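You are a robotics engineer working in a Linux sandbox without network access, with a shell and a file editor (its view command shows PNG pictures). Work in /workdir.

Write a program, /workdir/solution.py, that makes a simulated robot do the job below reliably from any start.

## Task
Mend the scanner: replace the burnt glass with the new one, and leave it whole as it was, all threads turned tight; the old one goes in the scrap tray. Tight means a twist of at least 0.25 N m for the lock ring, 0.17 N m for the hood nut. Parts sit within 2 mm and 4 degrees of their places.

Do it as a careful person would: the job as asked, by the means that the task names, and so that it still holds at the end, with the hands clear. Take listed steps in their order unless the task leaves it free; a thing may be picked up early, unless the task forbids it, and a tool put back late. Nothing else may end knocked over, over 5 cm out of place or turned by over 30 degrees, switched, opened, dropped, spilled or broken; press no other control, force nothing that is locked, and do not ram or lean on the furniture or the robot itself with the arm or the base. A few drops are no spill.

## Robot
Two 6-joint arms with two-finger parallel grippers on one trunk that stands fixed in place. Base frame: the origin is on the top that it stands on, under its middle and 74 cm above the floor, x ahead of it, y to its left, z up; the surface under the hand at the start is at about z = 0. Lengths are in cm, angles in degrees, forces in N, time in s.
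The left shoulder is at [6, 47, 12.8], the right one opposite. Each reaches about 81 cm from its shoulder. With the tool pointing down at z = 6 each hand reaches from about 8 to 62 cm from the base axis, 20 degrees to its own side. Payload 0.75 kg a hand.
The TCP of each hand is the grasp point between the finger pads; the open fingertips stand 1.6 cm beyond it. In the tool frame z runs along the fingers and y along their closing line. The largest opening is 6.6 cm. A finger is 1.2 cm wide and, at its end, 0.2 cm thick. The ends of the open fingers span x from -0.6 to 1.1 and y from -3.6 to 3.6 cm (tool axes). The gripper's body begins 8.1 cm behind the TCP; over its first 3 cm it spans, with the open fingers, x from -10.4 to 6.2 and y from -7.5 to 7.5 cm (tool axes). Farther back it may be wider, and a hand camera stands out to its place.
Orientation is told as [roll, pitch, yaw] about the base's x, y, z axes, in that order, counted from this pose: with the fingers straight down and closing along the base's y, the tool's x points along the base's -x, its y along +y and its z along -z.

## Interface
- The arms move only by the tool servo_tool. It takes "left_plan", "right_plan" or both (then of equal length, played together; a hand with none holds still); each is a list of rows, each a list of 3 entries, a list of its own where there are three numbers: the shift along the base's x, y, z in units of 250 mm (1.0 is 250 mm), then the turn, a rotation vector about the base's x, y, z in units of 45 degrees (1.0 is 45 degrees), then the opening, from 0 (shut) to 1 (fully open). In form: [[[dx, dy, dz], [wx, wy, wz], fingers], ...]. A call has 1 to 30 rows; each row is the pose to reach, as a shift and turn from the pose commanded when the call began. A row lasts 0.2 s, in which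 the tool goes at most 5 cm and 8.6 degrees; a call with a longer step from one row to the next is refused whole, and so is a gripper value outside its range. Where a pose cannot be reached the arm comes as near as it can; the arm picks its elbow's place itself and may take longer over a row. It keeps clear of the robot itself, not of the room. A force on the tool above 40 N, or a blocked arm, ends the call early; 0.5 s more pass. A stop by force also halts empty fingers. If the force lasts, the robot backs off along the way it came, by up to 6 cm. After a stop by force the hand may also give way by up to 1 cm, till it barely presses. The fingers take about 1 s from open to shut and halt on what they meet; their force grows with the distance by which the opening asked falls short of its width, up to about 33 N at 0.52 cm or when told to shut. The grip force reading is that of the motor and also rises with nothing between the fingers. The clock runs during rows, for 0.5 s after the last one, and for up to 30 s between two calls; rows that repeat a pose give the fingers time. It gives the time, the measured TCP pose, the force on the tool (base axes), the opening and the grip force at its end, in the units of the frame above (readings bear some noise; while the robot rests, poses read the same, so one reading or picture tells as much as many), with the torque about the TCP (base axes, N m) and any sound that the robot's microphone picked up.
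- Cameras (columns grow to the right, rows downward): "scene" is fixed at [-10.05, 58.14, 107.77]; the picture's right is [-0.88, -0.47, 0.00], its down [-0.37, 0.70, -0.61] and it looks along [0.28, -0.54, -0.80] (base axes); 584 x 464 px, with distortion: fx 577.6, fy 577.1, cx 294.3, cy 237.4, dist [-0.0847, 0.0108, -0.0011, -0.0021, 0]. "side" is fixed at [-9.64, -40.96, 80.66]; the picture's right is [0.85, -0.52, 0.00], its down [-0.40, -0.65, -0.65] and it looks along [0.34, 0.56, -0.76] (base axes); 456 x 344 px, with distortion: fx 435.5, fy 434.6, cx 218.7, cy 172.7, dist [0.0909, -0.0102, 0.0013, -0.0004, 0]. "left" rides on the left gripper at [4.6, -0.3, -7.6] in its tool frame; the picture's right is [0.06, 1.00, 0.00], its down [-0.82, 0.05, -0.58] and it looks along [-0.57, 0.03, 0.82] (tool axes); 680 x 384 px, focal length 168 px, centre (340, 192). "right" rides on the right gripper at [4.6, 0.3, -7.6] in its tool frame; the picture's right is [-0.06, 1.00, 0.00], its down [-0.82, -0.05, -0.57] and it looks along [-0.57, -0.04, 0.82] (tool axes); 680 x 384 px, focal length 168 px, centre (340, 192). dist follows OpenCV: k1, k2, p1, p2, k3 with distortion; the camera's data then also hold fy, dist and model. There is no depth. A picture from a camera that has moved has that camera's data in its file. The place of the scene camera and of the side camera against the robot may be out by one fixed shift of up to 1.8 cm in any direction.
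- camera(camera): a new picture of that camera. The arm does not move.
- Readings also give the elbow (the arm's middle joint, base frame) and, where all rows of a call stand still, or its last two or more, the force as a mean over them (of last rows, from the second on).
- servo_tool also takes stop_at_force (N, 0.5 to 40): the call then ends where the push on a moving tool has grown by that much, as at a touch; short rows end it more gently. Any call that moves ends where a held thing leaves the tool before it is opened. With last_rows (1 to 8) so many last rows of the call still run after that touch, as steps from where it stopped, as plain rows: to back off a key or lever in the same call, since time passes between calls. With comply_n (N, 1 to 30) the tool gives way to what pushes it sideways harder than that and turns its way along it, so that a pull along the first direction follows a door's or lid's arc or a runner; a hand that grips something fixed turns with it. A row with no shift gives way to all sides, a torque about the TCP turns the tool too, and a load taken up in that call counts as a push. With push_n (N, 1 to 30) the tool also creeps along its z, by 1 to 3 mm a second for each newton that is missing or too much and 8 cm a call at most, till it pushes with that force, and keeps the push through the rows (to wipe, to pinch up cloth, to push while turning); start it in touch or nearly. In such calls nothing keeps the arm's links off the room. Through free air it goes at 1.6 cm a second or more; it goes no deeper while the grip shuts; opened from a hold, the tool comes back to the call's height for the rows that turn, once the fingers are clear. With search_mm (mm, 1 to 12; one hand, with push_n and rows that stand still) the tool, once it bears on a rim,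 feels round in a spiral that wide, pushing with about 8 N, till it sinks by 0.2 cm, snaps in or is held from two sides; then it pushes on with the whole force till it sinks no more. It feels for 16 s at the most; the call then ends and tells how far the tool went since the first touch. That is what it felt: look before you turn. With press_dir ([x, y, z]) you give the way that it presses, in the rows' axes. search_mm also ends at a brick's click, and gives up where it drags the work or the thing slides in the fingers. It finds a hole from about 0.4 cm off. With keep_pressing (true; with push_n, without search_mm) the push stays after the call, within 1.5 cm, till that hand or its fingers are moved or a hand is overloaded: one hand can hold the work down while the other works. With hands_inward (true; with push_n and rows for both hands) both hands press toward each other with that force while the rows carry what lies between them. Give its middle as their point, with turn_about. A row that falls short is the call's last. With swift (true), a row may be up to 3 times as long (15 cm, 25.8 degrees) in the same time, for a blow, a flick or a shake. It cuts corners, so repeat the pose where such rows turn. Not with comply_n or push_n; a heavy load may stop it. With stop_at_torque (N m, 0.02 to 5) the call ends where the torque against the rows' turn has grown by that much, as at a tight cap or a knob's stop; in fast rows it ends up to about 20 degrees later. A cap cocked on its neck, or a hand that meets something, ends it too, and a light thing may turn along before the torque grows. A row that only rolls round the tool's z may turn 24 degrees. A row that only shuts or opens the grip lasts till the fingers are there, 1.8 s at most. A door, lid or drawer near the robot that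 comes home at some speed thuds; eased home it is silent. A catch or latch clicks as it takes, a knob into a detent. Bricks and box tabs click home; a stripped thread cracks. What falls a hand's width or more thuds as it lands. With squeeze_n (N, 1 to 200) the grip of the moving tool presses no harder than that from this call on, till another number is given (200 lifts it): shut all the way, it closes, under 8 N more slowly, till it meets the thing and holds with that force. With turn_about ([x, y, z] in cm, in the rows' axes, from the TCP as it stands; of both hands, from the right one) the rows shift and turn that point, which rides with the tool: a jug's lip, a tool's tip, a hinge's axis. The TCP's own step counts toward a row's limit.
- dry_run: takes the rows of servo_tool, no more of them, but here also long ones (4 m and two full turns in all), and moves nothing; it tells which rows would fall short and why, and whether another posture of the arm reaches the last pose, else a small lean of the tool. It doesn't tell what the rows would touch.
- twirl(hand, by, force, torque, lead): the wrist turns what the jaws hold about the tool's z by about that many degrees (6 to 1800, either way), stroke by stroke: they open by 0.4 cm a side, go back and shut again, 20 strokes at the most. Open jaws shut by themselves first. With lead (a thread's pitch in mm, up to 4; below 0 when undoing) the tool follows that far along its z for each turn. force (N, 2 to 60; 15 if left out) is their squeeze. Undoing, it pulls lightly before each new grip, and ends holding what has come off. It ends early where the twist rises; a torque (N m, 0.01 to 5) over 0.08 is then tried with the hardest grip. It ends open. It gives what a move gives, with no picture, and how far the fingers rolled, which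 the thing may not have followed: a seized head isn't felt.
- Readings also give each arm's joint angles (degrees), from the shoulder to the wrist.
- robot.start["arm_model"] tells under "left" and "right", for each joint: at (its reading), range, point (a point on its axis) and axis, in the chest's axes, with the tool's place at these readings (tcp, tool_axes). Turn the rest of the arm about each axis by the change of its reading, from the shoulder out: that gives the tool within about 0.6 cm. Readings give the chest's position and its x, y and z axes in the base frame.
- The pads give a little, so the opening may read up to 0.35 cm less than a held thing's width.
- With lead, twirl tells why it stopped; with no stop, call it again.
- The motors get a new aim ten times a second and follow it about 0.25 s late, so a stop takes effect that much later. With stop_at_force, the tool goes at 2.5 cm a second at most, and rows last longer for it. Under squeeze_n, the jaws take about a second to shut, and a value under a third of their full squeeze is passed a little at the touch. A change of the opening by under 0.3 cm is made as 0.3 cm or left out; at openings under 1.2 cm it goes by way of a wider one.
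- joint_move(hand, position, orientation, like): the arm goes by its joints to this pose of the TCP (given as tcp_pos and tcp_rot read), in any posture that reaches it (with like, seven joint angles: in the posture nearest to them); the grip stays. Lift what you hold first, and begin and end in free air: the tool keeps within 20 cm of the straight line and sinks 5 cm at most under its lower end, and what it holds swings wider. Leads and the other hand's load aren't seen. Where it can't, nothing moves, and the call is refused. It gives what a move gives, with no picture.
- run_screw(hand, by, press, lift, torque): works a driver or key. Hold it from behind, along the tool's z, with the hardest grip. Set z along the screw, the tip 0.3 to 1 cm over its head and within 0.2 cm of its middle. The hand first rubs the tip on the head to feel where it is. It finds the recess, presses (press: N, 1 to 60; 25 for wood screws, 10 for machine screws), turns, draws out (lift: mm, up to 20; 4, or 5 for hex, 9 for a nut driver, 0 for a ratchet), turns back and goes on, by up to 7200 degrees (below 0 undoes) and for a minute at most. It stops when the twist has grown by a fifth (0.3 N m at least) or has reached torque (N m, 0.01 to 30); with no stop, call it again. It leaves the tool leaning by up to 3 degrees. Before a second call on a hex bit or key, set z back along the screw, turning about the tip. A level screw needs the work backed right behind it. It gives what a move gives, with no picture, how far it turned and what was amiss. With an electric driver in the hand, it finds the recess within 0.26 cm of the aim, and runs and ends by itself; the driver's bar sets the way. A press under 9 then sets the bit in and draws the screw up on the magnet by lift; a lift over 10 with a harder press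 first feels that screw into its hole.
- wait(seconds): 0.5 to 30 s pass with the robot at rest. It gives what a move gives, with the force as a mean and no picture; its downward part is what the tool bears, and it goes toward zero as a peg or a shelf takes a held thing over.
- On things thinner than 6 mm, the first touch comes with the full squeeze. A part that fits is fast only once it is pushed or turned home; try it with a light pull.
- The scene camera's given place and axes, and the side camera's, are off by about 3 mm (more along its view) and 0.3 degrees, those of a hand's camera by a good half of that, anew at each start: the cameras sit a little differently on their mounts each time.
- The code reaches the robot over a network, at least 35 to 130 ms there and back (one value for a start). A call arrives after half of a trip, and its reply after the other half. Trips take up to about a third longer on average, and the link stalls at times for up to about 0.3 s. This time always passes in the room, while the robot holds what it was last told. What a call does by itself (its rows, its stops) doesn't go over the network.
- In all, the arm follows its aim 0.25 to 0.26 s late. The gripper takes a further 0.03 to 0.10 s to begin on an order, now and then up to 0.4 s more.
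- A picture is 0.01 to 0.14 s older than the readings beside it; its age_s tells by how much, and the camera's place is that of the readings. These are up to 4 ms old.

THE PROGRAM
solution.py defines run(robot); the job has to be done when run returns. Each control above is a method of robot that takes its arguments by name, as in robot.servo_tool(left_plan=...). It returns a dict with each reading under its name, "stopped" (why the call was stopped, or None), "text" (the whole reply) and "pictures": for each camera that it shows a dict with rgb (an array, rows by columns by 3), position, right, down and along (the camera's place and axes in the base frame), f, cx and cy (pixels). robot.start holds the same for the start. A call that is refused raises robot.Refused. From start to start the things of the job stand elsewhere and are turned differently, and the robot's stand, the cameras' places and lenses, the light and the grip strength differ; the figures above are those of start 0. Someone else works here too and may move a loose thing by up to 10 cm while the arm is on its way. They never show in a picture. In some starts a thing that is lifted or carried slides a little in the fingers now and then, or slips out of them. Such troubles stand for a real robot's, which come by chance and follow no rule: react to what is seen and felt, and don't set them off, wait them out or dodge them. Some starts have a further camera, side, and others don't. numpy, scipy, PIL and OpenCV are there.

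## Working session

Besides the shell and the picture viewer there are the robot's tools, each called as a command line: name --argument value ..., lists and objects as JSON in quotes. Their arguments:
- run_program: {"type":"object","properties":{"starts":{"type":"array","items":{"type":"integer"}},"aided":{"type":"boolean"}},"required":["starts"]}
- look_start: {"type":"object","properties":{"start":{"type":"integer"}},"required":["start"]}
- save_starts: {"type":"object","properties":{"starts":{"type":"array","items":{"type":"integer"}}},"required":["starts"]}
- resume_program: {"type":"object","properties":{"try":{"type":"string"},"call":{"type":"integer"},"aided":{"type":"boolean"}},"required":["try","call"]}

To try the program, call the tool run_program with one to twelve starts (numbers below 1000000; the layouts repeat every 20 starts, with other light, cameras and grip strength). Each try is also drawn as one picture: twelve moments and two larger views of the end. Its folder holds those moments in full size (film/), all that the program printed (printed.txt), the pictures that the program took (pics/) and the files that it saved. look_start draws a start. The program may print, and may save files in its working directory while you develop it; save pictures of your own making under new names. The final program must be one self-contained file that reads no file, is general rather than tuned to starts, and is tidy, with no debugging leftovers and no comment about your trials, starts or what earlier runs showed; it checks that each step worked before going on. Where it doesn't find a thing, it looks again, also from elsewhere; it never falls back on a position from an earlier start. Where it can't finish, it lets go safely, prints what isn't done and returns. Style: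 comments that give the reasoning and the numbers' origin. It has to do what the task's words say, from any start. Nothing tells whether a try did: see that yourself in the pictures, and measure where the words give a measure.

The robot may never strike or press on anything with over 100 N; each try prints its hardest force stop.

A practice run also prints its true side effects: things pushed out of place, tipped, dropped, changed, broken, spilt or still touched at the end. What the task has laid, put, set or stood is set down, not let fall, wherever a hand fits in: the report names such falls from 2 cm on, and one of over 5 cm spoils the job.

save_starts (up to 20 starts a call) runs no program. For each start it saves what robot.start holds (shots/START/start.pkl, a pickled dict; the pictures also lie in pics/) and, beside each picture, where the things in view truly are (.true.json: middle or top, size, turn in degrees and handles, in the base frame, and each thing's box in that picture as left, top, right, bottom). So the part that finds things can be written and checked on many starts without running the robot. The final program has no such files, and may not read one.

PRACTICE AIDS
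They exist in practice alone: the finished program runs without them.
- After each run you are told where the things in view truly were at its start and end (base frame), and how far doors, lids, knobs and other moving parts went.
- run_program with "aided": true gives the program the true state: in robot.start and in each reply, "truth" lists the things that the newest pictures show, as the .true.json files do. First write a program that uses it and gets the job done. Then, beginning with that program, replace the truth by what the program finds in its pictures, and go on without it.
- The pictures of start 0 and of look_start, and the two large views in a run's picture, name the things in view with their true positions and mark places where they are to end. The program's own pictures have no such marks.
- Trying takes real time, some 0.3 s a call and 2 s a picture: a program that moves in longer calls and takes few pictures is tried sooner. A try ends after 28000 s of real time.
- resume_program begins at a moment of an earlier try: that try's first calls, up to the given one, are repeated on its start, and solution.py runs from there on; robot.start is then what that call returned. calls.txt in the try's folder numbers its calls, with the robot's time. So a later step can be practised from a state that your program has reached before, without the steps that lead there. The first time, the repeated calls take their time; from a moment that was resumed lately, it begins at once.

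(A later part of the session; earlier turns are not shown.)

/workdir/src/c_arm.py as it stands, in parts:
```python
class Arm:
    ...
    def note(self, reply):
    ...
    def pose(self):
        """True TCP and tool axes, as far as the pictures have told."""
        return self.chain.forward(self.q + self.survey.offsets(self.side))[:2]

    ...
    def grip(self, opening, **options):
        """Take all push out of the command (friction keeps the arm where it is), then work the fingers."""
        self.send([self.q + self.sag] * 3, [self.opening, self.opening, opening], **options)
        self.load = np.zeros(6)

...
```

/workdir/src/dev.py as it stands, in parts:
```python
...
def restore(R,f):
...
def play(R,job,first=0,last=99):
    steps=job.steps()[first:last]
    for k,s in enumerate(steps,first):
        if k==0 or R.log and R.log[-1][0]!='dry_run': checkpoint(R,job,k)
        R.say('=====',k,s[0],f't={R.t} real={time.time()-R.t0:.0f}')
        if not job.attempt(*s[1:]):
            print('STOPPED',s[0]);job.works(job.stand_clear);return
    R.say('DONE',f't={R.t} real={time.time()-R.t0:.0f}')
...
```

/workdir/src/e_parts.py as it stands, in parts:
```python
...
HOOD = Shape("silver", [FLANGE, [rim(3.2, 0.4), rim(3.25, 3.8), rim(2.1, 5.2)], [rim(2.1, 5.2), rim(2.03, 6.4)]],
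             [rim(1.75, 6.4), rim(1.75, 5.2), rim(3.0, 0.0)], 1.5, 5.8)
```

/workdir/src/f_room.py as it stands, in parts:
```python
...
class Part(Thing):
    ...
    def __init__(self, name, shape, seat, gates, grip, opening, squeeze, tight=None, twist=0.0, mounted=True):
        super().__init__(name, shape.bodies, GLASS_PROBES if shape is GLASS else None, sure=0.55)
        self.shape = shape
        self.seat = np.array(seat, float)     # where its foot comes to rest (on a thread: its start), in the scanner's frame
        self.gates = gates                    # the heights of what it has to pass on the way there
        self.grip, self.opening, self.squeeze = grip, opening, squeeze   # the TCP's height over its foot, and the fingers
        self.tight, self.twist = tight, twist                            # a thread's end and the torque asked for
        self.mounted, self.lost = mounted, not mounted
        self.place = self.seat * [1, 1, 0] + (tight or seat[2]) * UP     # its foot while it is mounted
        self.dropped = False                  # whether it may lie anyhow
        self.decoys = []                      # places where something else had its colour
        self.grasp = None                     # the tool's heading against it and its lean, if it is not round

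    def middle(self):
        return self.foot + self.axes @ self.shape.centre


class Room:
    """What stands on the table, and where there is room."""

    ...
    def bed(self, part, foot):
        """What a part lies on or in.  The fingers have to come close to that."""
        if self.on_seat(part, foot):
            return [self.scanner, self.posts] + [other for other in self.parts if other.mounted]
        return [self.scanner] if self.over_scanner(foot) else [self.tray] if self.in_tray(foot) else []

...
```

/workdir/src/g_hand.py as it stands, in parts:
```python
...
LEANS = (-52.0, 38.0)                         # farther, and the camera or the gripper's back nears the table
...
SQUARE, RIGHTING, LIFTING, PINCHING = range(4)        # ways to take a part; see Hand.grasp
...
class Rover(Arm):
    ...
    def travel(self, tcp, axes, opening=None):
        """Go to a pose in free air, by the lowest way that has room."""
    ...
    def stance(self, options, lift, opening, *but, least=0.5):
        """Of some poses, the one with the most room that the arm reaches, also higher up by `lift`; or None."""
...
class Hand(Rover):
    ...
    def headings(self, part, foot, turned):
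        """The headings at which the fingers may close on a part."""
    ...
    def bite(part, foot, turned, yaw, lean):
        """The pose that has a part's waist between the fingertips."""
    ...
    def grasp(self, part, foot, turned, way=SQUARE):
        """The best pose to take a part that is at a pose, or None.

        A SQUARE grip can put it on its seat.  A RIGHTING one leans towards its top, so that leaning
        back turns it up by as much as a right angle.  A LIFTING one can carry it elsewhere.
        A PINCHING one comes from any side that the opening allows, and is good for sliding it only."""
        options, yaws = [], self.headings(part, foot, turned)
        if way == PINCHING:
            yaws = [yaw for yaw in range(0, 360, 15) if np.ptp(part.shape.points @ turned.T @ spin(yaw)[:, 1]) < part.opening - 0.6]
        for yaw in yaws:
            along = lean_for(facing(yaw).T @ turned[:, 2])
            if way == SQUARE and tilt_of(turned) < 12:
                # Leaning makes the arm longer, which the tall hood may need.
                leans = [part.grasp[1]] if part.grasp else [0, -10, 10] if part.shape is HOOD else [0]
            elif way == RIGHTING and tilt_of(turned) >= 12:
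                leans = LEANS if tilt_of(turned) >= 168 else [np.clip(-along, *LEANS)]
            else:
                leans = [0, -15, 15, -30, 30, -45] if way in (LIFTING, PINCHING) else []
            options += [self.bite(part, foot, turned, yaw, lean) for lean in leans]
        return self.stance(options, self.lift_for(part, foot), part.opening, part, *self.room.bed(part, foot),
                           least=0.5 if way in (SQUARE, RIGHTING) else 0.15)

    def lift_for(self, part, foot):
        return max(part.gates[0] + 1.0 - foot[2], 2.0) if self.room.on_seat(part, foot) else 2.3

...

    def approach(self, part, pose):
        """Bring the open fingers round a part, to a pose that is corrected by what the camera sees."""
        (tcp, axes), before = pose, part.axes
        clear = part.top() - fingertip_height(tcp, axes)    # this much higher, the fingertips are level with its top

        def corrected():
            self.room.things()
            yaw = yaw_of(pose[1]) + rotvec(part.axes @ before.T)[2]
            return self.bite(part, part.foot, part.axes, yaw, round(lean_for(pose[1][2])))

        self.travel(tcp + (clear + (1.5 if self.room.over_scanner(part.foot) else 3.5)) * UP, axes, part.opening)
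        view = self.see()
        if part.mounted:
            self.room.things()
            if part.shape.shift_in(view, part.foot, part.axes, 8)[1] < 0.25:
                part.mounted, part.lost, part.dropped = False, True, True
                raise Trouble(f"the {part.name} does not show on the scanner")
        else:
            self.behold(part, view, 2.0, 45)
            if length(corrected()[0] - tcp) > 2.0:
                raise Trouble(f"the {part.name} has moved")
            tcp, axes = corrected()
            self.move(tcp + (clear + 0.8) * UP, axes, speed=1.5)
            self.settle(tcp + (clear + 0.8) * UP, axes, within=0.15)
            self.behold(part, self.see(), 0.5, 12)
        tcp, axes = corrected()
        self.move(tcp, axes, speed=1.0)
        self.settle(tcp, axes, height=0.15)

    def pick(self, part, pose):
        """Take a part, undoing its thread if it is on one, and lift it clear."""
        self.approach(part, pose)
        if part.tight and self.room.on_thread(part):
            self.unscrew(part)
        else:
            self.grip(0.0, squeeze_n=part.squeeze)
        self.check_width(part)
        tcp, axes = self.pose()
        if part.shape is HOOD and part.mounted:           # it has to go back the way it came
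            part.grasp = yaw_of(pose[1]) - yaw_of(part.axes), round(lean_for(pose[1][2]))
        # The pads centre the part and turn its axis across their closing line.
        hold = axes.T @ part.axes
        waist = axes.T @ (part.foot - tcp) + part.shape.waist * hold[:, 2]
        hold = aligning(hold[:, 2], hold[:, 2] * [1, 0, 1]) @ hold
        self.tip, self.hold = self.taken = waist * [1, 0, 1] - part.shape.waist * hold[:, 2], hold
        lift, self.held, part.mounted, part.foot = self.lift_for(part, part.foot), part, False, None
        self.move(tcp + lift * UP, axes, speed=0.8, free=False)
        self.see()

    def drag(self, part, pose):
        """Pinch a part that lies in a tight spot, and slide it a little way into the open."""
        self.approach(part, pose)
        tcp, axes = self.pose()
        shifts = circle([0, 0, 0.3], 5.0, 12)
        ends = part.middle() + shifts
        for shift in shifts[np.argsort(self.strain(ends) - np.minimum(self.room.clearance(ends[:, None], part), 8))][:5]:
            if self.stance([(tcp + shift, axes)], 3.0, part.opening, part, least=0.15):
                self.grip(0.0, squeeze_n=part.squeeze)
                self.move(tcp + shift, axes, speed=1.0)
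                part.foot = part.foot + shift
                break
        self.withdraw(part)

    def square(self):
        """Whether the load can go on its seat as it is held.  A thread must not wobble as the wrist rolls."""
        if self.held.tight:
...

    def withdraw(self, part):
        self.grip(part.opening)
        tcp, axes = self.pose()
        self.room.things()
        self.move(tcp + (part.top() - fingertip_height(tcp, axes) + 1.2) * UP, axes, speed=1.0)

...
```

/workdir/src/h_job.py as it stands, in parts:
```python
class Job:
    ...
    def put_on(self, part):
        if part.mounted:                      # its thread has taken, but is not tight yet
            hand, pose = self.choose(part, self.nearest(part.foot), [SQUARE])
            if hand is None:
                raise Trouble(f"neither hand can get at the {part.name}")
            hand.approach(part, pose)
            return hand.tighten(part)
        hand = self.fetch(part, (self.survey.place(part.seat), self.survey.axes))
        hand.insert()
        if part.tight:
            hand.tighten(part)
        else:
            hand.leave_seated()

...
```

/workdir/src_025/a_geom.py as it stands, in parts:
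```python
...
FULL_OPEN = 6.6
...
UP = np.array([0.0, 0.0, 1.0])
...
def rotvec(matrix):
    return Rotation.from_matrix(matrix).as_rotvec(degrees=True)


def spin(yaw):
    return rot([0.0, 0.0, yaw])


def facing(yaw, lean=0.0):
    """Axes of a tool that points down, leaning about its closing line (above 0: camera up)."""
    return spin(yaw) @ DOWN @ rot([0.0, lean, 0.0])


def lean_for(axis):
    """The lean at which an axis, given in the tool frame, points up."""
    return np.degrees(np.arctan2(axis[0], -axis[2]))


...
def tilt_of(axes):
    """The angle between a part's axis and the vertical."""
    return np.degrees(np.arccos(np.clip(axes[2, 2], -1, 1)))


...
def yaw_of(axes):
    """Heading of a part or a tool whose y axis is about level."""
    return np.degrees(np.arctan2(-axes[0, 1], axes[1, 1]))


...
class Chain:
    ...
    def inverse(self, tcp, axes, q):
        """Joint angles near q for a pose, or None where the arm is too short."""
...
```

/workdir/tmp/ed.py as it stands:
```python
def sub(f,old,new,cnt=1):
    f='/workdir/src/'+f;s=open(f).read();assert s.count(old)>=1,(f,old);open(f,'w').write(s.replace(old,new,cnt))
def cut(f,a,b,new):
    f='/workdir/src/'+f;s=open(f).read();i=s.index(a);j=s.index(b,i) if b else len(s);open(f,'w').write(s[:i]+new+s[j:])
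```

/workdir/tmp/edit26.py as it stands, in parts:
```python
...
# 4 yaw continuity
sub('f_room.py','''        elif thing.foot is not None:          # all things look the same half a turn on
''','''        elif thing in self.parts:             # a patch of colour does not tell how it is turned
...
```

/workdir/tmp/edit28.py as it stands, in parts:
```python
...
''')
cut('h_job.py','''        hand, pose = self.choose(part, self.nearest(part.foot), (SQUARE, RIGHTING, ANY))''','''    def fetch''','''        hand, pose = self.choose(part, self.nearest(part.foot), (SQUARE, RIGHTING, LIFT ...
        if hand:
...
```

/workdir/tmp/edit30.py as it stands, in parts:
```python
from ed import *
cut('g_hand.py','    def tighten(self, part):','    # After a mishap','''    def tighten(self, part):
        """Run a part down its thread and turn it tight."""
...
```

View /workdir/tmp/v.png

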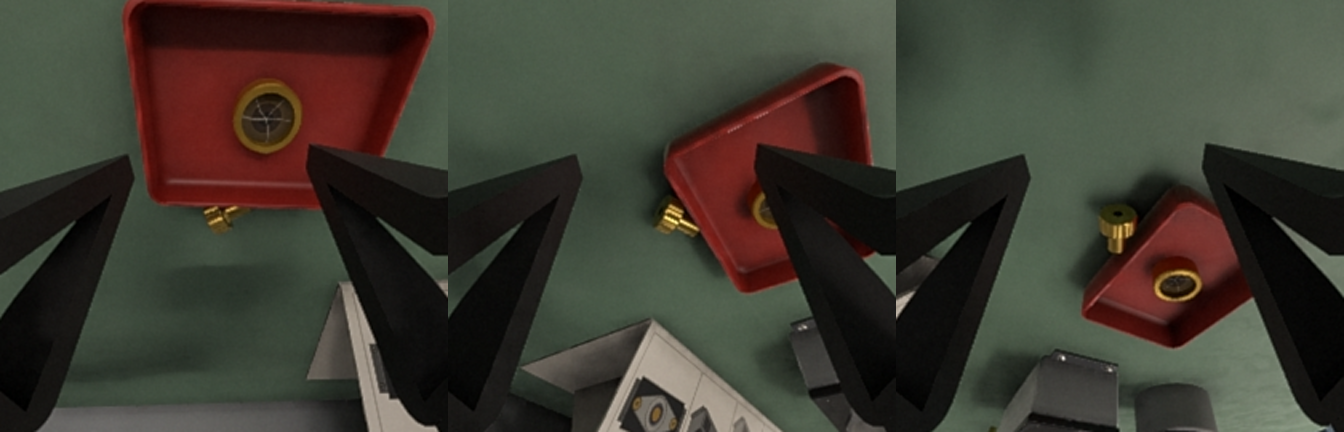

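```bash
cd /workdir; cat > tmp/edit31.py <<'E'
from ed import *
cut('g_hand.py','''        options, yaws = [], self.headings(part, foot, turned)''','''    def lift_for''','''        options, yaws, opening = [], self.headings(part, foot, turned), part.opening
        if way == PINCHING:
            opening = part.wide
            yaws = [yaw for yaw in range(0, 360, 15) if np.ptp(part.shape.points @ turned.T @ spin(yaw)[:, 1]) < opening - 0.6]
        for yaw in yaws:
            along = lean_for(facing(yaw).T @ turned[:, 2])
            if way == SQUARE and tilt_of(turned) < 12:
                # Leaning makes the arm longer, which the tall hood may need.
                leans = [part.grasp[1]] if part.grasp else [0, -10, 10] if part.shape is HOOD else [0]
            elif way == RIGHTING and tilt_of(turned) >= 12:
                leans = LEANS if tilt_of(turned) >= 168 else [np.clip(-along, *LEANS)]
            else:
                leans = [0, -15, 15, -30, 30, -45] if way in (LIFTING, PINCHING) else []
            options += [self.bite(part, foot, turned, yaw, lean) for lean in leans]
        if way == PINCHING:                   # the edge of the pads will do
            options = [(tcp + spin(yaw_of(axes)) @ [off, 0, 0], axes) for off in (0, -0.5, 0.5) for tcp, axes in options]
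        return self.stance(options, self.lift_for(part, foot), opening, part, *self.room.bed(part, foot),
                           least=0.5 if way in (SQUARE, RIGHTING) else 0.15)

''')
sub('f_room.py','''        self.tight, self.twist = tight, twist ''','''        self.wide = min(opening + 1.0, FULL_OPEN)                        # an opening that takes it from any side
        self.tight, self.twist = tight, twist ''')
sub('f_room.py','''    def middle(self):
        return self.foot + self.axes @ self.shape.centre
''','''    def middle(self):
        return self.foot + self.axes @ self.shape.centre

    def waist(self):
        return self.foot + self.shape.waist * self.axes[:, 2]
''')
sub('g_hand.py','def approach(self, part, pose):','def approach(self, part, pose, opening):')
sub('g_hand.py','''        (tcp, axes), before = pose, part.axes
''','''        (tcp, axes), waist, turned = pose, part.waist(), part.axes
''')
cut('g_hand.py','''            yaw = yaw_of(pose[1]) + rotvec(part.axes''','''
        self.travel(tcp + (clear''','''            turn = spin(rotvec(part.axes @ turned.T)[2])
            return part.waist() + turn @ (pose[0] - waist), turn @ pose[1]
''')
sub('g_hand.py','else 3.5)) * UP, axes, part.opening)','else 3.5)) * UP, axes, opening)')
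sub('g_hand.py','''        self.approach(part, pose)
        if part.tight''','''        self.approach(part, pose, part.opening)
        if part.tight''')
sub('g_hand.py','''        self.approach(part, pose)
        tcp, axes = self.pose()
        shifts''','''        self.approach(part, pose, part.wide)
        tcp, axes = self.pose()
        shifts''')
sub('g_hand.py','3.0, part.opening, part, least=0.15)','3.0, part.wide, part, least=0.15)')
sub('g_hand.py','''                break
        self.withdraw(part)

    def square''','''                break
        self.withdraw(part, part.wide)

    def square''')
sub('g_hand.py','''    def withdraw(self, part):
        self.grip(part.opening)''','''    def withdraw(self, part, opening=None):
        self.grip(opening or part.opening)''')
sub('g_hand.py','''        waist = axes.T @ (part.foot - tcp) + part.shape.waist * hold[:, 2]
''','''        waist = axes.T @ (part.waist() - tcp)
''')
sub('h_job.py','hand.approach(part, pose)','hand.approach(part, pose, part.opening)')
E
cd tmp; python3 edit31.py; cd ..; cat > src/e10.py <<'E'
def exp(R):
    job=restore(R,'/workdir/runs/030_start79/ck0458_11.pkl');R.base=500
    p=job.nuts[1];p.lost=p.dropped=True;p.foot=np.array([20.,-23,0]);p.axes=np.eye(3)
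    for h in job.hands:
        h.note(R.wait(seconds=1));h.opening=h.width
        if h.side=='right': h.command=h.chain.inverse(h.read_tcp,facing(round(yaw_of(h.read_axes)/15)*15),h.q);h.sag=h.command-h.q;h.load=np.zeros(6)
    play(R,job,11)
E
./build.sh e10.py; sed -n 498,503p runs/030_start79/calls.txt; grep "^49[0-9]\|^500" runs/030_start79/log.txt | grep travel | cut -c1-200;  ./ctx.sh 030_start77 "not sit right" 12 1 200; ./ctx.sh 030_start74 "askew" 12 1 200
```

```text
498 728.5 s dry_run
499 732.3 s servo_tool
500 732.4 s camera
501 735.5 s camera
502 735.6 s camera
503 737.6 s servo_tool
493    travel r [ 14.24 -24.13   8.29] [ 0.3 -0.4  0.1] F [ 1.3  2.3 -0.7] T 0.02 w 6.6
496    travel r [ 17.18 -29.51   7.89] [ 0.2 -0.5 59.6] F [1.  3.4 0. ] T -0.01 w 6.6
499    travel r [ 23.23 -29.79   7.22] [  0.6  -0.4 120.2] F [-2.6 -0.8 -0.5] T -0.03 w 6.6
324 see 0 tip [0.45 0. 2.04] hold [ 0.66 -0.01] mid [ 4.47 21.41 2.83] rel [-20.48 11.33 2.83] TRUE [ 4.1 21.5 3. ] tilt 0 yaw 121.0
324 insert l t=535.3 real=486
327 travel l [11.91 9.61 3.78] [ 0.1 0.9 -45.6] F [-0.7 2.7 -0.5] T -0.05 w 3.98
329 travel l [25.53 9.43 12.36] [ 0.2 0.6 -44.9] F [ 0.8 -0.5 1.2] T 0.04 w 3.98
330 see 3 tip [0.48 0. 1.97] hold [0.13 0.01] mid [25.15 9.79 10.89] rel [ 0.3 -0.12 10.89] TRUE [24.8 9.9 10.9] tilt 1 yaw -179.0
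332 lower False [24.74 10.09 9.35] rel [-0.12 0.19 9.35] [-0.6 2.4 0. ]
333 see 3 tip [ 0.51 -0. 1.92] hold [-0.1 -0.01] mid [24.74 10.12 9.91] rel [-0.11 0.21 9.91] TRUE [24.4 10.2 9.9] tilt 1 yaw -180.0
339 lower False [24.92 9.82 8.32] rel [ 0.07 -0.09 8.32] [ 0.8 -0.6 8. ]
340 see 2 tip [ 0.47 -0. 1.98] hold [ 0.44 -0.01] mid [25. 9.8 8.71] rel [ 0.15 -0.1 8.71] TRUE [24.6 9.9 8.8] tilt 1 yaw -180.0
341 grip 5.6 l [25.33 9.42 10.11] [ -0.9 -0.3 -45.3] F [ 0.4 -0.2 0.7] T -0.03 w 5.58
343 see 2 l [25.34 9.46 11.72] [ -1. -0.5 -45.3] F [ 0.2 -1.6 -2.1] T -0.01 w 5.58
343 behold [25.03 9.77 8.23] 0.8 -90.3 rel [ 0.18 -0.13 8.23] TRUE [24.6 9.9 8.8] tilt 0 yaw -180.0
343 PRINT Setback: the seal ring does not sit right
345 TRUTH [('new glass', [24.6, 10.0, 8.1], 0), ('seal ring', [24.6, 9.9, 8.8], 0), ('air hood', [32.8, 30.9, 3.2], 0), ('lock ring', [13.3, 24.6, 1.3], 0), ('hood nut', [24.9, 26.5, 1.4], 0), ('hood 
501 !! servo_tool ['head pan, tilt: [-4.6, 49.6]']
502 !! servo_tool ['head pan, tilt: [-4.6, 49.6]']
502 grip 0.0 l [34.08 16.7 3.5 ] [ 0.8 -0.6 -45.2] F [ 0.6 -0.9 0.1] T 0.0 w 2.25
503 !! servo_tool ['head pan, tilt: [-4.6, 49.6]']
504 see 0 tip [ 0.24 -0. 3.53] hold [-0.76 0.01] mid [33.93 17.02 3.53] rel [-0.01 17.3 3.53] TRUE [34.3 17.3 3.6] tilt 0 yaw 144.0
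504 insert l t=884.9 real=835
505 !! servo_tool ['head pan, tilt: [-4.6, 49.6]']
505 travel l [34.05 15.72 5.76] [ 0. -0.1 -45.3] F [-2.1 3.1 -0.2] T 0.0 w 2.25
506 !! servo_tool ['head pan, tilt: [-4.6, 49.6]']
506 travel l [34.02 6.37 12.09] [ 0.1 -0. -44.9] F [-0.3 -0.1 1.5] T -0.06 w 2.25
507 see 1 tip [0.26 0.02 3.47] hold [-0.72 0.02] mid [33.87 6.55 10.02] rel [ 0.03 6.83 10.02] TRUE [34.4 6.8 10. ] tilt 1 yaw 144.0
508 !! servo_tool ['head pan, tilt: [-4.6, 49.6]']
508 PRINT Setback: the hood nut sits askew in the fingers
510 TRUTH [('new glass', [34.4, 0.0, 8.0], 0), ('air hood', [34.4, 0.1, 9.4], 0), ('lock ring', [34.5, 0.0, 8.3], 0), ('hood nut', [34.4, 7.0, 9.8], 1), ('hood nut', [34.5, -7.0, 8.0], 0), ('burnt gla
```

```bash
cd /workdir; ls; wc -l src/*.py; cat src/e10.py; ls runs | tail -20
```

```text
ba0.py
build.sh
ctx.sh
e1.py
exp_base.py
fing.py
kin.py
lg.sh
mont.py
pics
runs
shots
solution.py
src
src_018
src_025
start0
t1.py
t2.py
t3.py
t4.py
t5.py
tmp
v0.py
   133 src/a_geom.py
   152 src/b_view.py
   232 src/c_arm.py
   109 src/d_survey.py
   133 src/dev.py
     1 src/e0.py
     1 src/e1.py
     7 src/e10.py
    59 src/e2.py
    35 src/e3.py
    66 src/e4.py
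    86 src/e5.py
    14 src/e6.py
    35 src/e7.py
    38 src/e8.py
     8 src/e9.py
   217 src/e_parts.py
   227 src/f_room.py
   632 src/g_hand.py
   228 src/h_job.py
  2413 total
def exp(R):
    job=restore(R,'/workdir/runs/030_start79/ck0458_11.pkl');R.base=500
    p=job.nuts[1];p.lost=p.dropped=True;p.foot=np.array([20.,-23,0]);p.axes=np.eye(3)
    for h in job.hands:
        h.note(R.wait(seconds=1));h.opening=h.width
        if h.side=='right': h.command=h.chain.inverse(h.read_tcp,facing(round(yaw_of(h.read_axes)/15)*15),h.q);h.sag=h.command-h.q;h.load=np.zeros(6)
    play(R,job,11)
027_start69
027_start71
027_start72
027_start8
028_start3
028_start33
028_start43
029_start61
030_start33
030_start65
030_start66
030_start68
030_start70
030_start73
030_start74
030_start75
030_start76
030_start77
030_start78
030_start79
```

```bash
cd /workdir; cat src/a_geom.py src/b_view.py src/c_arm.py
```

```text
from copy import copy
from itertools import product

import cv2
import numpy as np
from scipy.spatial import ConvexHull
from scipy.spatial.transform import Rotation

# Lengths are in cm and angles in degrees throughout.

# The scanner, in its own frame: origin on the table under the lens, y along the
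# line of the two studs.  Sizes were measured in hand-camera pictures.
PLATE_X, PLATE_Y, PLATE_Z = 4.53, 8.77, 6.2  # half sizes and height of the black top
PLATE_THICK = 1.0
STUD_Y = 7.0

# The gripper, in the tool frame (from the robot's data sheet).
FULL_OPEN = 6.6
TIP = 1.6                                    # the fingertips stand this far beyond the TCP
DOWN = np.diag([-1.0, 1.0, -1.0])            # tool axes at roll = pitch = yaw = 0
UP = np.array([0.0, 0.0, 1.0])


class Trouble(Exception):
    """A step did not work out."""


def rot(vector):
    return cv2.Rodrigues(np.radians(np.asarray(vector, float)))[0]


def rotvec(matrix):
    return Rotation.from_matrix(matrix).as_rotvec(degrees=True)


def spin(yaw):
    return rot([0.0, 0.0, yaw])


def facing(yaw, lean=0.0):
    """Axes of a tool that points down, leaning about its closing line (above 0: camera up)."""
    return spin(yaw) @ DOWN @ rot([0.0, lean, 0.0])


def lean_for(axis):
    """The lean at which an axis, given in the tool frame, points up."""
    return np.degrees(np.arctan2(axis[0], -axis[2]))


def aligning(axis, goal):
    """The least turn that takes one direction to another."""
    normal = np.cross(axis, goal)
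    return rot(normal / (length(normal) + 1e-9) * np.degrees(np.arctan2(length(normal), axis @ goal)))


def wrap(angle, period=360.0):
    return (angle + period / 2) % period - period / 2


def tilt_of(axes):
    """The angle between a part's axis and the vertical."""
    return np.degrees(np.arccos(np.clip(axes[2, 2], -1, 1)))


def heading_of(vector):
    return np.degrees(np.arctan2(vector[1], vector[0]))


def yaw_of(axes):
    """Heading of a part or a tool whose y axis is about level."""
    return np.degrees(np.arctan2(-axes[0, 1], axes[1, 1]))


def length(vector):
    return float(np.linalg.norm(vector))


def circle(centre, radius, count=24):
    angle = np.arange(count) * 2 * np.pi / count
    return np.asarray(centre, float) + radius * np.c_[np.cos(angle), np.sin(angle), 0 * angle]


def box(x, y, z):
    return np.array([[-x, -y, z], [x, -y, z], [x, y, z], [-x, y, z]], float)


class Chain:
    """Kinematics of one arm, from the model that the robot gives."""

    REAL = [0, 1, 3, 4, 5, 6]                # the third of the seven readings is no joint

    def __init__(self, model, chest, chest_axes):
        to_base = np.array(chest_axes).T
        self.at = np.array(model["at"])[self.REAL]
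        self.limits = np.array(model["range"])[self.REAL]
        self.points = np.array(model["point"])[self.REAL] @ to_base.T + chest
        axes = np.array(model["axis"])[self.REAL] @ to_base.T
        self.axes = axes / np.linalg.norm(axes, axis=1)[:, None]
        self.tcp = to_base @ model["tcp"] + chest
        self.tool = Rotation.from_matrix(to_base @ np.array(model["tool_axes"]).T).as_matrix()
        self.shoulder = self.points[1]

    def forward(self, q):
        """TCP, tool axes and the Jacobian (cm and degrees per degree) at joint angles q."""
        turn, shift, axes, points = np.eye(3), np.zeros(3), [], []
        for axis, point, angle in zip(self.axes, self.points, q - self.at):
            axes.append(turn @ axis)
            points.append(turn @ point + shift)
            step = rot(axis * angle)
            shift = shift + turn @ (point - step @ point)
            turn = turn @ step
        tcp, axes = turn @ self.tcp + shift, np.array(axes)
        jacobian = np.vstack([np.radians(np.cross(axes, tcp - np.array(points))).T, axes.T])
        return tcp, turn @ self.tool, jacobian

    def elbow(self, q):
        point = self.points[2]
        for k in (1, 0):
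            point = self.points[k] + rot(self.axes[k] * (q[k] - self.at[k])) @ (point - self.points[k])
        return point

    def inverse(self, tcp, axes, q):
        """Joint angles near q for a pose, or None where the arm is too short."""
        q = np.array(q, float)
        for _ in range(40):
            now, now_axes, jacobian = self.forward(q)
            error = np.r_[tcp - now, rotvec(axes @ now_axes.T)]
            if np.abs(error).max() < 1e-3:
                return q
            step = np.linalg.lstsq(jacobian, error, rcond=None)[0]
            q += step * min(1.0, 25.0 / np.abs(step).max())
            q[2] = max(q[2], 3.0)            # never through the stretched elbow
        return None


class View:
    """A picture and the pose of its camera (columns of `axes`: right, down, along)."""

    def __init__(self, picture, position=None, axes=None):
        self.rgb = picture["rgb"].astype(np.float32)
        self.position = np.array(picture["position"]) if position is None else position
        self.axes = np.array([picture[k] for k in ("right", "down", "along")]).T if axes is None else axes
        self.focal = np.array([picture["f"], picture.get("fy", picture["f"])])
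        self.centre = np.array([picture["cx"], picture["cy"]]) - 0.5   # pixel middles are whole numbers
        self.dist = picture.get("dist")
        self.hidden = np.zeros(self.rgb.shape[:2], np.uint8)           # what the fingers and their load cover
        self.colours = {}

    def project(self, points):
        local = (points - self.position) @ self.axes
        xy = local[..., :2] / np.maximum(local[..., 2:], 1e-3)
        if self.dist is not None:
            k1, k2, p1, p2, k3 = self.dist
            x, y = np.moveaxis(np.clip(xy, -1.2, 1.2), -1, 0)         # the lens model holds in the picture only
            r2 = x * x + y * y
            gain = 1 + r2 * (k1 + r2 * (k2 + r2 * k3))
            xy = np.stack([x * gain + 2 * p1 * x * y + p2 * (r2 + 2 * x * x),
                           y * gain + p1 * (r2 + 2 * y * y) + 2 * p2 * x * y], -1)
        return xy * self.focal + self.centre

    def outward(self, points, tangents):
        """Pixels of points on an outline, and the unit normals to the left of their tangents."""
        pixels = self.project(points)
        along = self.project(points + 0.01 * tangents) - pixels
        along /= np.linalg.norm(along, axis=-1, keepdims=True)
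        return pixels, np.stack([along[..., 1], -along[..., 0]], -1)

    def cover(self, mask, points):
        """Mark the convex outline of some points in a mask."""
        pixels = np.clip(self.project(points), -4000, 4000)
        return cv2.fillConvexPoly(mask, cv2.convexHull(np.round(pixels).astype(np.int32)), 1)

    def paint(self, colour):
        if colour not in self.colours:
            self.colours[colour] = paint(self.rgb, colour)
        return self.colours[colour]


def sample(image, pixels, outside=None):
    """Image values at fractional pixels; the last axis of the result is the channel."""
    flat = pixels.reshape(-1, pixels.shape[-2], 2).astype(np.float32)
    border = cv2.BORDER_REPLICATE if outside is None else cv2.BORDER_CONSTANT
    values = cv2.remap(image, flat, None, cv2.INTER_LINEAR, borderMode=border, borderValue=(outside or 0,) * 4)
    return values.reshape(*pixels.shape[:-1], -1)


STEP = 0.25                                   # profiles across an edge are read every quarter pixel


def profiles(image, pixels, normals, reach):
    """Offsets within reach, and the image one pixel inside and outside of each."""
    offsets = np.arange(-reach - 1, reach + 1 + STEP / 2, STEP)
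    values = sample(image, pixels[:, None] + normals[:, None] * offsets[:, None])
    span = int(1 / STEP)
    return offsets[span:-span], values[:, :-2 * span], values[:, 2 * span:]


def dark_edge(view, pixels, normals, reach):
    """Offsets, the colour step at each, and how well it fits the border of something black."""
    offsets, inner, outer = profiles(view.rgb, pixels, normals, reach)
    step = np.linalg.norm(outer - inner, axis=2) * (outer.max(2) > inner.max(2))
    return offsets, step, np.minimum(step / (inner.max(2) + 25), 0.8)


def peaks(offsets, step, guess):
    """Middle and height of the step that lies within a pixel of each guess."""
    near = np.abs(offsets - guess[:, None]) <= 1.0
    top = (step * near).argmax(1)
    height = step[np.arange(len(step)), top]
    weight = np.clip(step - 0.6 * height[:, None], 0, None) * (np.abs(offsets - offsets[top][:, None]) <= 1.5)
    return (weight * offsets).sum(1) / (weight.sum(1) + 1e-9), height


def straight_edge(view, pixels, normals, reach):
    """How far the two ends of a straight dark edge lie from the predicted pixels, or None."""
    offsets, step, fit = dark_edge(view, pixels, normals, reach + 2)
    place = np.linalg.norm(pixels - pixels[0], axis=1)
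    mix = np.c_[1 - place / place[-1], place / place[-1]]
    # Try all lines in reach, so that glints and clutter at single points count for little.
    ends = np.arange(-reach, reach + 0.01, 0.5)
    lines = np.stack(np.meshgrid(ends, ends), -1).reshape(-1, 2)
    lines = lines[np.abs(lines[:, 0] - lines[:, 1]) <= 1 + 0.15 * place[-1]]
    index = np.round((lines @ mix.T - offsets[0]) / STEP).astype(int)
    score = fit[np.arange(len(fit)), index].mean(1) * (1 - 0.15 * (lines ** 2).mean(1) / reach ** 2)
    line = lines[score.argmax()]
    found, height = peaks(offsets, step, mix @ line)
    for _ in range(4):
        weight = np.minimum(height / 20, 1) ** 2 / (1 + ((found - mix @ line) / 0.35) ** 2)
        line = np.linalg.solve(mix.T @ (mix * weight[:, None]) + 1e-3 * np.eye(2), mix.T @ (found * weight) + 1e-3 * line)
    if weight.mean() < 0.35 or score.max() < 0.12:
        return None
    return line, weight.sum()


# Outline of a finger in the tool frame, with y counted from its pad: the two corners
# of the tip, then a point farther back on the camera's side and on the far side.
FINGER = np.array([[0.883, 0.026, 1.642], [-0.119, 0.006, 1.590], [1.569, 1.871, -2.0], [-2.125, 0.560, -4.0]])


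def finger_outline(side, width):
    return (FINGER + [0, width / 2, 0]) * [1, side, 1]


def camera_mount(picture, hand, width):
    """Place and axes of a hand camera in the tool frame.

    The camera sits up to 3 mm off its drawing, so its place is fitted to the outline
    of the fingers.  Its turn is off by 0.2 degrees only, and is left as drawn."""
    s = 1 if hand == "left" else -1
    axes = Rotation.from_matrix(np.array([[s * 0.0597, 0.9982, 0.0002], [-0.8166, s * 0.0488, -0.5751],
                                          [-0.5741, s * 0.0343, 0.8181]]).T).as_matrix()
    drawn = np.array([4.647, -s * 0.283, -7.594])
    view = View(picture, drawn.copy(), axes)
    edges = []
    for side in (-1, 1):
        near, far, back, far_back = finger_outline(side, width)
        for a, b, first, last in ((near, far, 0.2, 0.8), (back, near, 0.4, 0.93), (far, far_back, 0.05, 0.8)):
            edges.append((a + np.linspace(first, last, 14)[:, None] * (b - a), side * (a - b)))
    for reach in (8, 4, 2):
        rows, wanted = list(np.eye(3) / 0.15), list((drawn - view.position) / 0.15)
        for points, tangent in edges:
            pixels, normals = view.outward(points, tangent)
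            edge = straight_edge(view, pixels, normals, reach)
            for end, offset in zip((0, -1), edge[0] if edge else ()):
                moved = view.project(points[end] - 1e-3 * np.eye(3)) - pixels[end]
                rows.append(moved @ normals[end] / 1e-3 / 0.3)
                wanted.append(offset / 0.3)
        rows, wanted, weight = np.array(rows), np.array(wanted), np.ones(len(rows))
        for _ in range(5):
            shift = np.linalg.lstsq(rows * weight[:, None], wanted * weight, rcond=None)[0]
            weight[3:] = 1 / np.sqrt(1 + (rows @ shift - wanted)[3:] ** 2)
        view.position = view.position + shift
    return (view.position, axes) if weight[3:].sum() > 6 else None


def finger_mask(picture, mount, width):
    """The part of a hand's picture that its fingers cover: all below their upper outlines."""
    view = View(picture, *mount)
    for side in (-1, 1):
        near, far, back, far_back = view.project(finger_outline(side, width))
        knuckle = near + 2.2 * (back - near)
        outline = [far + 4 * (far_back - far), far, near, knuckle, knuckle + [side * 60, -8],
                   knuckle + [side * 600, 20], knuckle + [side * 600, 900]]
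        cv2.fillPoly(view.hidden, [np.round(outline).astype(np.int32)], 1)
    return view.hidden


class Arm:
    """One arm.  It keeps its command in joint angles and makes up for the joints' friction."""

    # A moving joint trails its command by about this much (low ends of measured values,
    # since too much would overshoot).
    FRICTION = np.array([0.22, 0.6, 0.33, 0.1, 0.08, 0.3])
    ROLL = 160.0                              # the wrist rolls 175 degrees each way
    EASY = [10.0, 70.0, 0.0, 100.0]           # the middle four joints, with the arm half out and the tool down
    BENT = 30.0                               # the elbow is straight at a reading of 11 degrees

    def __init__(self, robot, side, survey):
        self.robot, self.side, self.survey = robot, side, survey
        start = robot.start
        self.chain = Chain(start["arm_model"][side], np.array(start["chest position"]), start["chest axes"])
        self.roll_sense = np.sign(self.chain.axes[5, 2])
        self.mount = None
        self.opening = start[side + "_gripper_width"]
        self.load = np.zeros(6)               # the share of the command that friction is holding back
        self.note(start)
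        self.unlock_elbow()
        self.command = self.chain.inverse(self.read_tcp, facing(round(yaw_of(self.read_axes) / 5) * 5), self.q)
        self.sag = self.command - self.q

    def unlock_elbow(self):
        """A stretched arm has fallen short of its command.  Draw it in, to a command that is known."""
        if self.q[2] < self.BENT:
            goal = self.read_tcp + spin(self.bearing(self.read_tcp)) @ [-7, 0, 2]
            like = np.insert(np.r_[self.q[0], self.EASY, self.q[5]], 2, 0.0)
            self.note(self.robot.joint_move(hand=self.side, position=list(goal), orientation=[0, 0, 0], like=list(like)))

    def note(self, reply):
        def get(name):
            return np.array(reply[f"{self.side}_{name}"])

        self.read_tcp = get("tcp_pos")
        self.read_axes = Rotation.from_euler("xyz", get("tcp_rot"), degrees=True).as_matrix() @ DOWN
        self.force, self.torque = get("wrist_force"), get("wrist_torque")
        self.width = float(get("gripper_width"))
        q = get("joint angles")[Chain.REAL]
        # The pose is read more finely than the joint angles.
        fine = self.chain.inverse(self.read_tcp, self.read_axes, q)
        self.q = q if fine is None else fine

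    def pose(self):
        """True TCP and tool axes, as far as the pictures have told."""
        return self.chain.forward(self.q + self.survey.offsets(self.side))[:2]

    def camera(self, errors):
        """The hand camera's place and axes, given the errors of the joints and of its own turn."""
        tcp, axes, _ = self.chain.forward(self.q + errors[:6])
        tips, turned = tcp + TIP * axes[:, 2], axes @ rot(errors[6:])   # the fingertips fix its place
        return tips + turned @ (self.mount[0] - TIP * UP), turned @ self.mount[1]

    def look(self):
        picture = self.robot.camera(camera=self.side)["pictures"][self.side]
        if self.mount is None:
            self.mount = camera_mount(picture, self.side, self.width)
        if self.mount is None:
            raise Trouble(f"the {self.side} camera does not show its fingers")
        view = View(picture, *self.camera(self.survey.errors(self.side)))
        view.hidden = finger_mask(picture, self.mount, self.width)
        return view

    def rows(self, commands, openings):
        tcp, axes, _ = self.chain.forward(self.command)
        rows, before = [], np.zeros(3)
        for command, opening in zip(commands, openings):
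            to, to_axes, _ = self.chain.forward(command)
            turn = rotvec(to_axes @ axes.T)
            if length(turn - before) > 180:   # count on past half a turn
                turn *= 1 - 360 / length(turn)
            rows.append([list((to - tcp) / 25), list(turn / 45), min(opening / FULL_OPEN, 1.0)])
            before = turn
        return {self.side + "_plan": rows}

    def send(self, commands, openings=None, **options):
        """Play joint commands, one a row.  Tells whether a stop that was asked for ended them."""
        openings = openings or [self.opening] * len(commands)
        for first in range(0, len(commands), 30):
            batch = slice(first, first + 30)
            reply = self.robot.servo_tool(**self.rows(commands[batch], openings[batch]), **options)
            self.note(reply)
            self.opening = openings[batch][-1]
            if reply["stopped"]:
                # The robot does not tell where its command stands now: near the arm is the best guess.
                self.command, self.load = self.q + self.sag, np.zeros(6)
                if "stop_at_torque" in options and "torque" in reply["stopped"]:
                    return True
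                raise Trouble(reply["stopped"])
            for command in commands[batch]:
                self.load = np.clip(self.load + command - self.command, -self.FRICTION, self.FRICTION)
                self.command = np.array(command)
        return False

    def follow(self, path, opening=None, free=True):
        """Go through joint angles (as read), leading each joint by its friction.

        In free air, what is left of the gap to the command is the arm's sag."""
        commands, load = [], self.load
        before = self.q if free else self.command - self.sag - load
        travel = np.abs(path[-1] - before)[:5].max()
        for q in path:
            moving = np.abs(q - before) > 0.02
            load = np.where(moving, np.sign(q - before) * self.FRICTION, load)
            before = np.where(moving, q, before)
            commands.append(q + self.sag + load)
        self.send(commands + commands[-1:], opening and [opening] * (len(commands) + 1))
        if free:
            self.sag += min(0.6 + 0.02 * travel, 1.0) * (self.command - self.q - self.load - self.sag)

    def bearing(self, point):
        return heading_of(point - self.chain.shoulder)

    def roll_for(self, tcp, axes):
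        """How far the tool is turned against the arm's own heading, counter-clockwise from above."""
        return wrap(yaw_of(axes) - self.bearing(tcp))

    def joints_for(self, tcp, axes):
        """Joint angles (as read) that truly give a pose, or None."""
        near = np.r_[self.chain.at[0], self.EASY, self.chain.at[5]]
        near[0] += (self.bearing(tcp) - self.bearing(self.chain.tcp)) * np.sign(self.chain.axes[0, 2])
        near[5] += (self.roll_for(tcp, axes) - self.roll_for(self.chain.tcp, self.chain.tool)) * self.roll_sense
        q = self.chain.inverse(tcp, axes, near)
        return None if q is None else q - self.survey.offsets(self.side)

    def reaches(self, tcp, axes):
        """Whether a pose leaves all joints some room."""
        q, (low, high) = self.joints_for(tcp, axes), self.chain.limits.T
        return q is not None and q[2] > self.BENT and q[4] > 20 and bool(((low + 5 < q) & (q < high - 5)).all())

    def polar(self, point):
        """Bearing, distance from the shoulder's axis, and height."""
        return np.array([self.bearing(point), length((point - self.chain.shoulder)[:2]), point[2]])

    def unpolar(self, bearing, radius, height):
        return np.r_[self.chain.shoulder[:2], height] + spin(bearing) @ [radius, 0, 0]

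    def line(self, start, end, speed):
        """Poses along an arc round the shoulder that starts and ends gently.  The wrist rolls evenly."""
        (now, now_axes), (tcp, axes) = start, end
        first, change = self.polar(now), self.polar(tcp) - self.polar(now)
        turn = change[0] + self.roll_for(tcp, axes) - self.roll_for(now, now_axes)
        lean = rotvec(axes @ (spin(turn) @ now_axes).T)
        way = length(change * [np.radians(first[1] + max(change[1], 0)), 1, 1])
        count = int(np.ceil(1.5 * max(way / speed, (abs(turn) + length(lean)) / 6.5, 0.6)))
        times = np.arange(1, count + 1) / count
        return [(self.unpolar(*first + t * change), rot(t * lean) @ spin(t * turn) @ now_axes)
                for t in times ** 2 * (3 - 2 * times)]

    def trace(self, poses, opening=None, free=True):
        path = [self.joints_for(*pose) for pose in poses]
        if any(q is None for q in path):
            raise Trouble(f"the {self.side} arm is too short")
        self.follow(path, opening, free)

    def move(self, tcp, axes, opening=None, speed=3.5, free=True):
        self.trace(self.line(self.pose(), (tcp, axes), speed), opening, free)

    def miss(self, point, axes, tip):
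        """How far a point of the tool (`tip`) and its axes are from their aim, and the joints' effect on both."""
        tcp, now_axes, jacobian = self.chain.forward(self.q + self.survey.offsets(self.side))
        lever = now_axes @ tip
        jacobian[:3] += np.radians(np.cross(jacobian[3:].T, lever)).T
        return np.r_[point - tcp - lever, rotvec(axes @ now_axes.T)], jacobian

    def settle(self, point, axes, tip=np.zeros(3), within=0.07, height=0.25):
        """Bring a point of the tool to a place, with the tool's axes within a degree.

        The big joints stick and then jump by a millimetre, so the last correction is left
        to the wrist, at the price of a slight lean."""
        scale, stress = 1 / np.array([within, within, height, 1.0, 1.0, 0.8]), np.array([5, 5, 1, 1, 1, 1])
        for _ in range(5):
            error, jacobian = self.miss(point, axes, tip)
            error *= scale
            if np.abs(error).max() < 1:
                return
            for joints in ([3, 4, 5], [0, 3, 4, 5], [1, 2, 3, 4, 5], [0, 1, 2, 3, 4, 5]):
                effect = jacobian[:, joints] * scale[:, None]
                step = np.zeros(6)
                step[joints] = np.linalg.lstsq(effect * stress[:, None], error * stress, rcond=None)[0]
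                if np.abs(error - effect @ step[joints]).max() < 0.8:
                    break
            self.follow([self.q + step * k for k in np.linspace(0, 1, 2 + int(np.abs(step).max() / 2))[1:]])

    def lower(self, point, axes, tip):
        """Lower a point of the tool in small steps until it is at a place, or rests on something (then True).

        The big joints keep their direction, and so their friction; the wrist alone steers."""
        aim, lag, calm, steered = self.command - self.sag - self.load, 0.0, None, False
        error, jacobian = self.miss(point, axes, tip)
        while (gap := -error[2]) > 0.15:
            steered = length(error[:2]) > 0.12 and not steered    # far off the line: steer first
            step = 0.0 if steered else 0.3
            aim = aim + self.rise(-step)
            aim[3:] += 0.8 * np.linalg.solve(jacobian[[0, 1, 5], 3:], np.clip(error[[0, 1, 5]], [-0.25, -0.25, -1], [0.25, 0.25, 1]))
            self.follow([aim], free=False)
            error, jacobian = self.miss(point, axes, tip)
            sunk = gap + error[2]
            lag += step - sunk
            calm = calm or max(self.force[2], 2.0)
            # The arm is a spring of some 25 N a centimetre, so this lag is a push of about 10 N.
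            if step and (lag > 0.38 and sunk < 0.13 or self.force[2] > calm + 6):
                return True
        return False

    def grip(self, opening, **options):
        """Take all push out of the command (friction keeps the arm where it is), then work the fingers."""
        self.send([self.q + self.sag] * 3, [self.opening, self.opening, opening], **options)
        self.load = np.zeros(6)

    def rise(self, height):
        """The change of the joints that lifts the tool by a little."""
        return np.linalg.solve(self.chain.forward(self.q + self.survey.offsets(self.side))[2], [0, 0, height, 0, 0, 0])

    @property
    def roll(self):
        return self.q[5] * self.roll_sense

    def stroke(self, angle, rise=0.0, pace=23.0, **options):
        """Roll the wrist, counter-clockwise from above for a positive angle, while rising."""
        change = self.rise(rise)
        change[5] += angle * self.roll_sense

        def rows(pace):
            return [self.command + change * share for share in np.linspace(0, 1, 2 + int(abs(angle) / pace))[1:]]

        try:
            return self.send(rows(pace), **options)
        except self.robot.Refused:            # only a pure roll may go faster than 8.6 degrees a row
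            return self.send(rows(8.0), **options)
```

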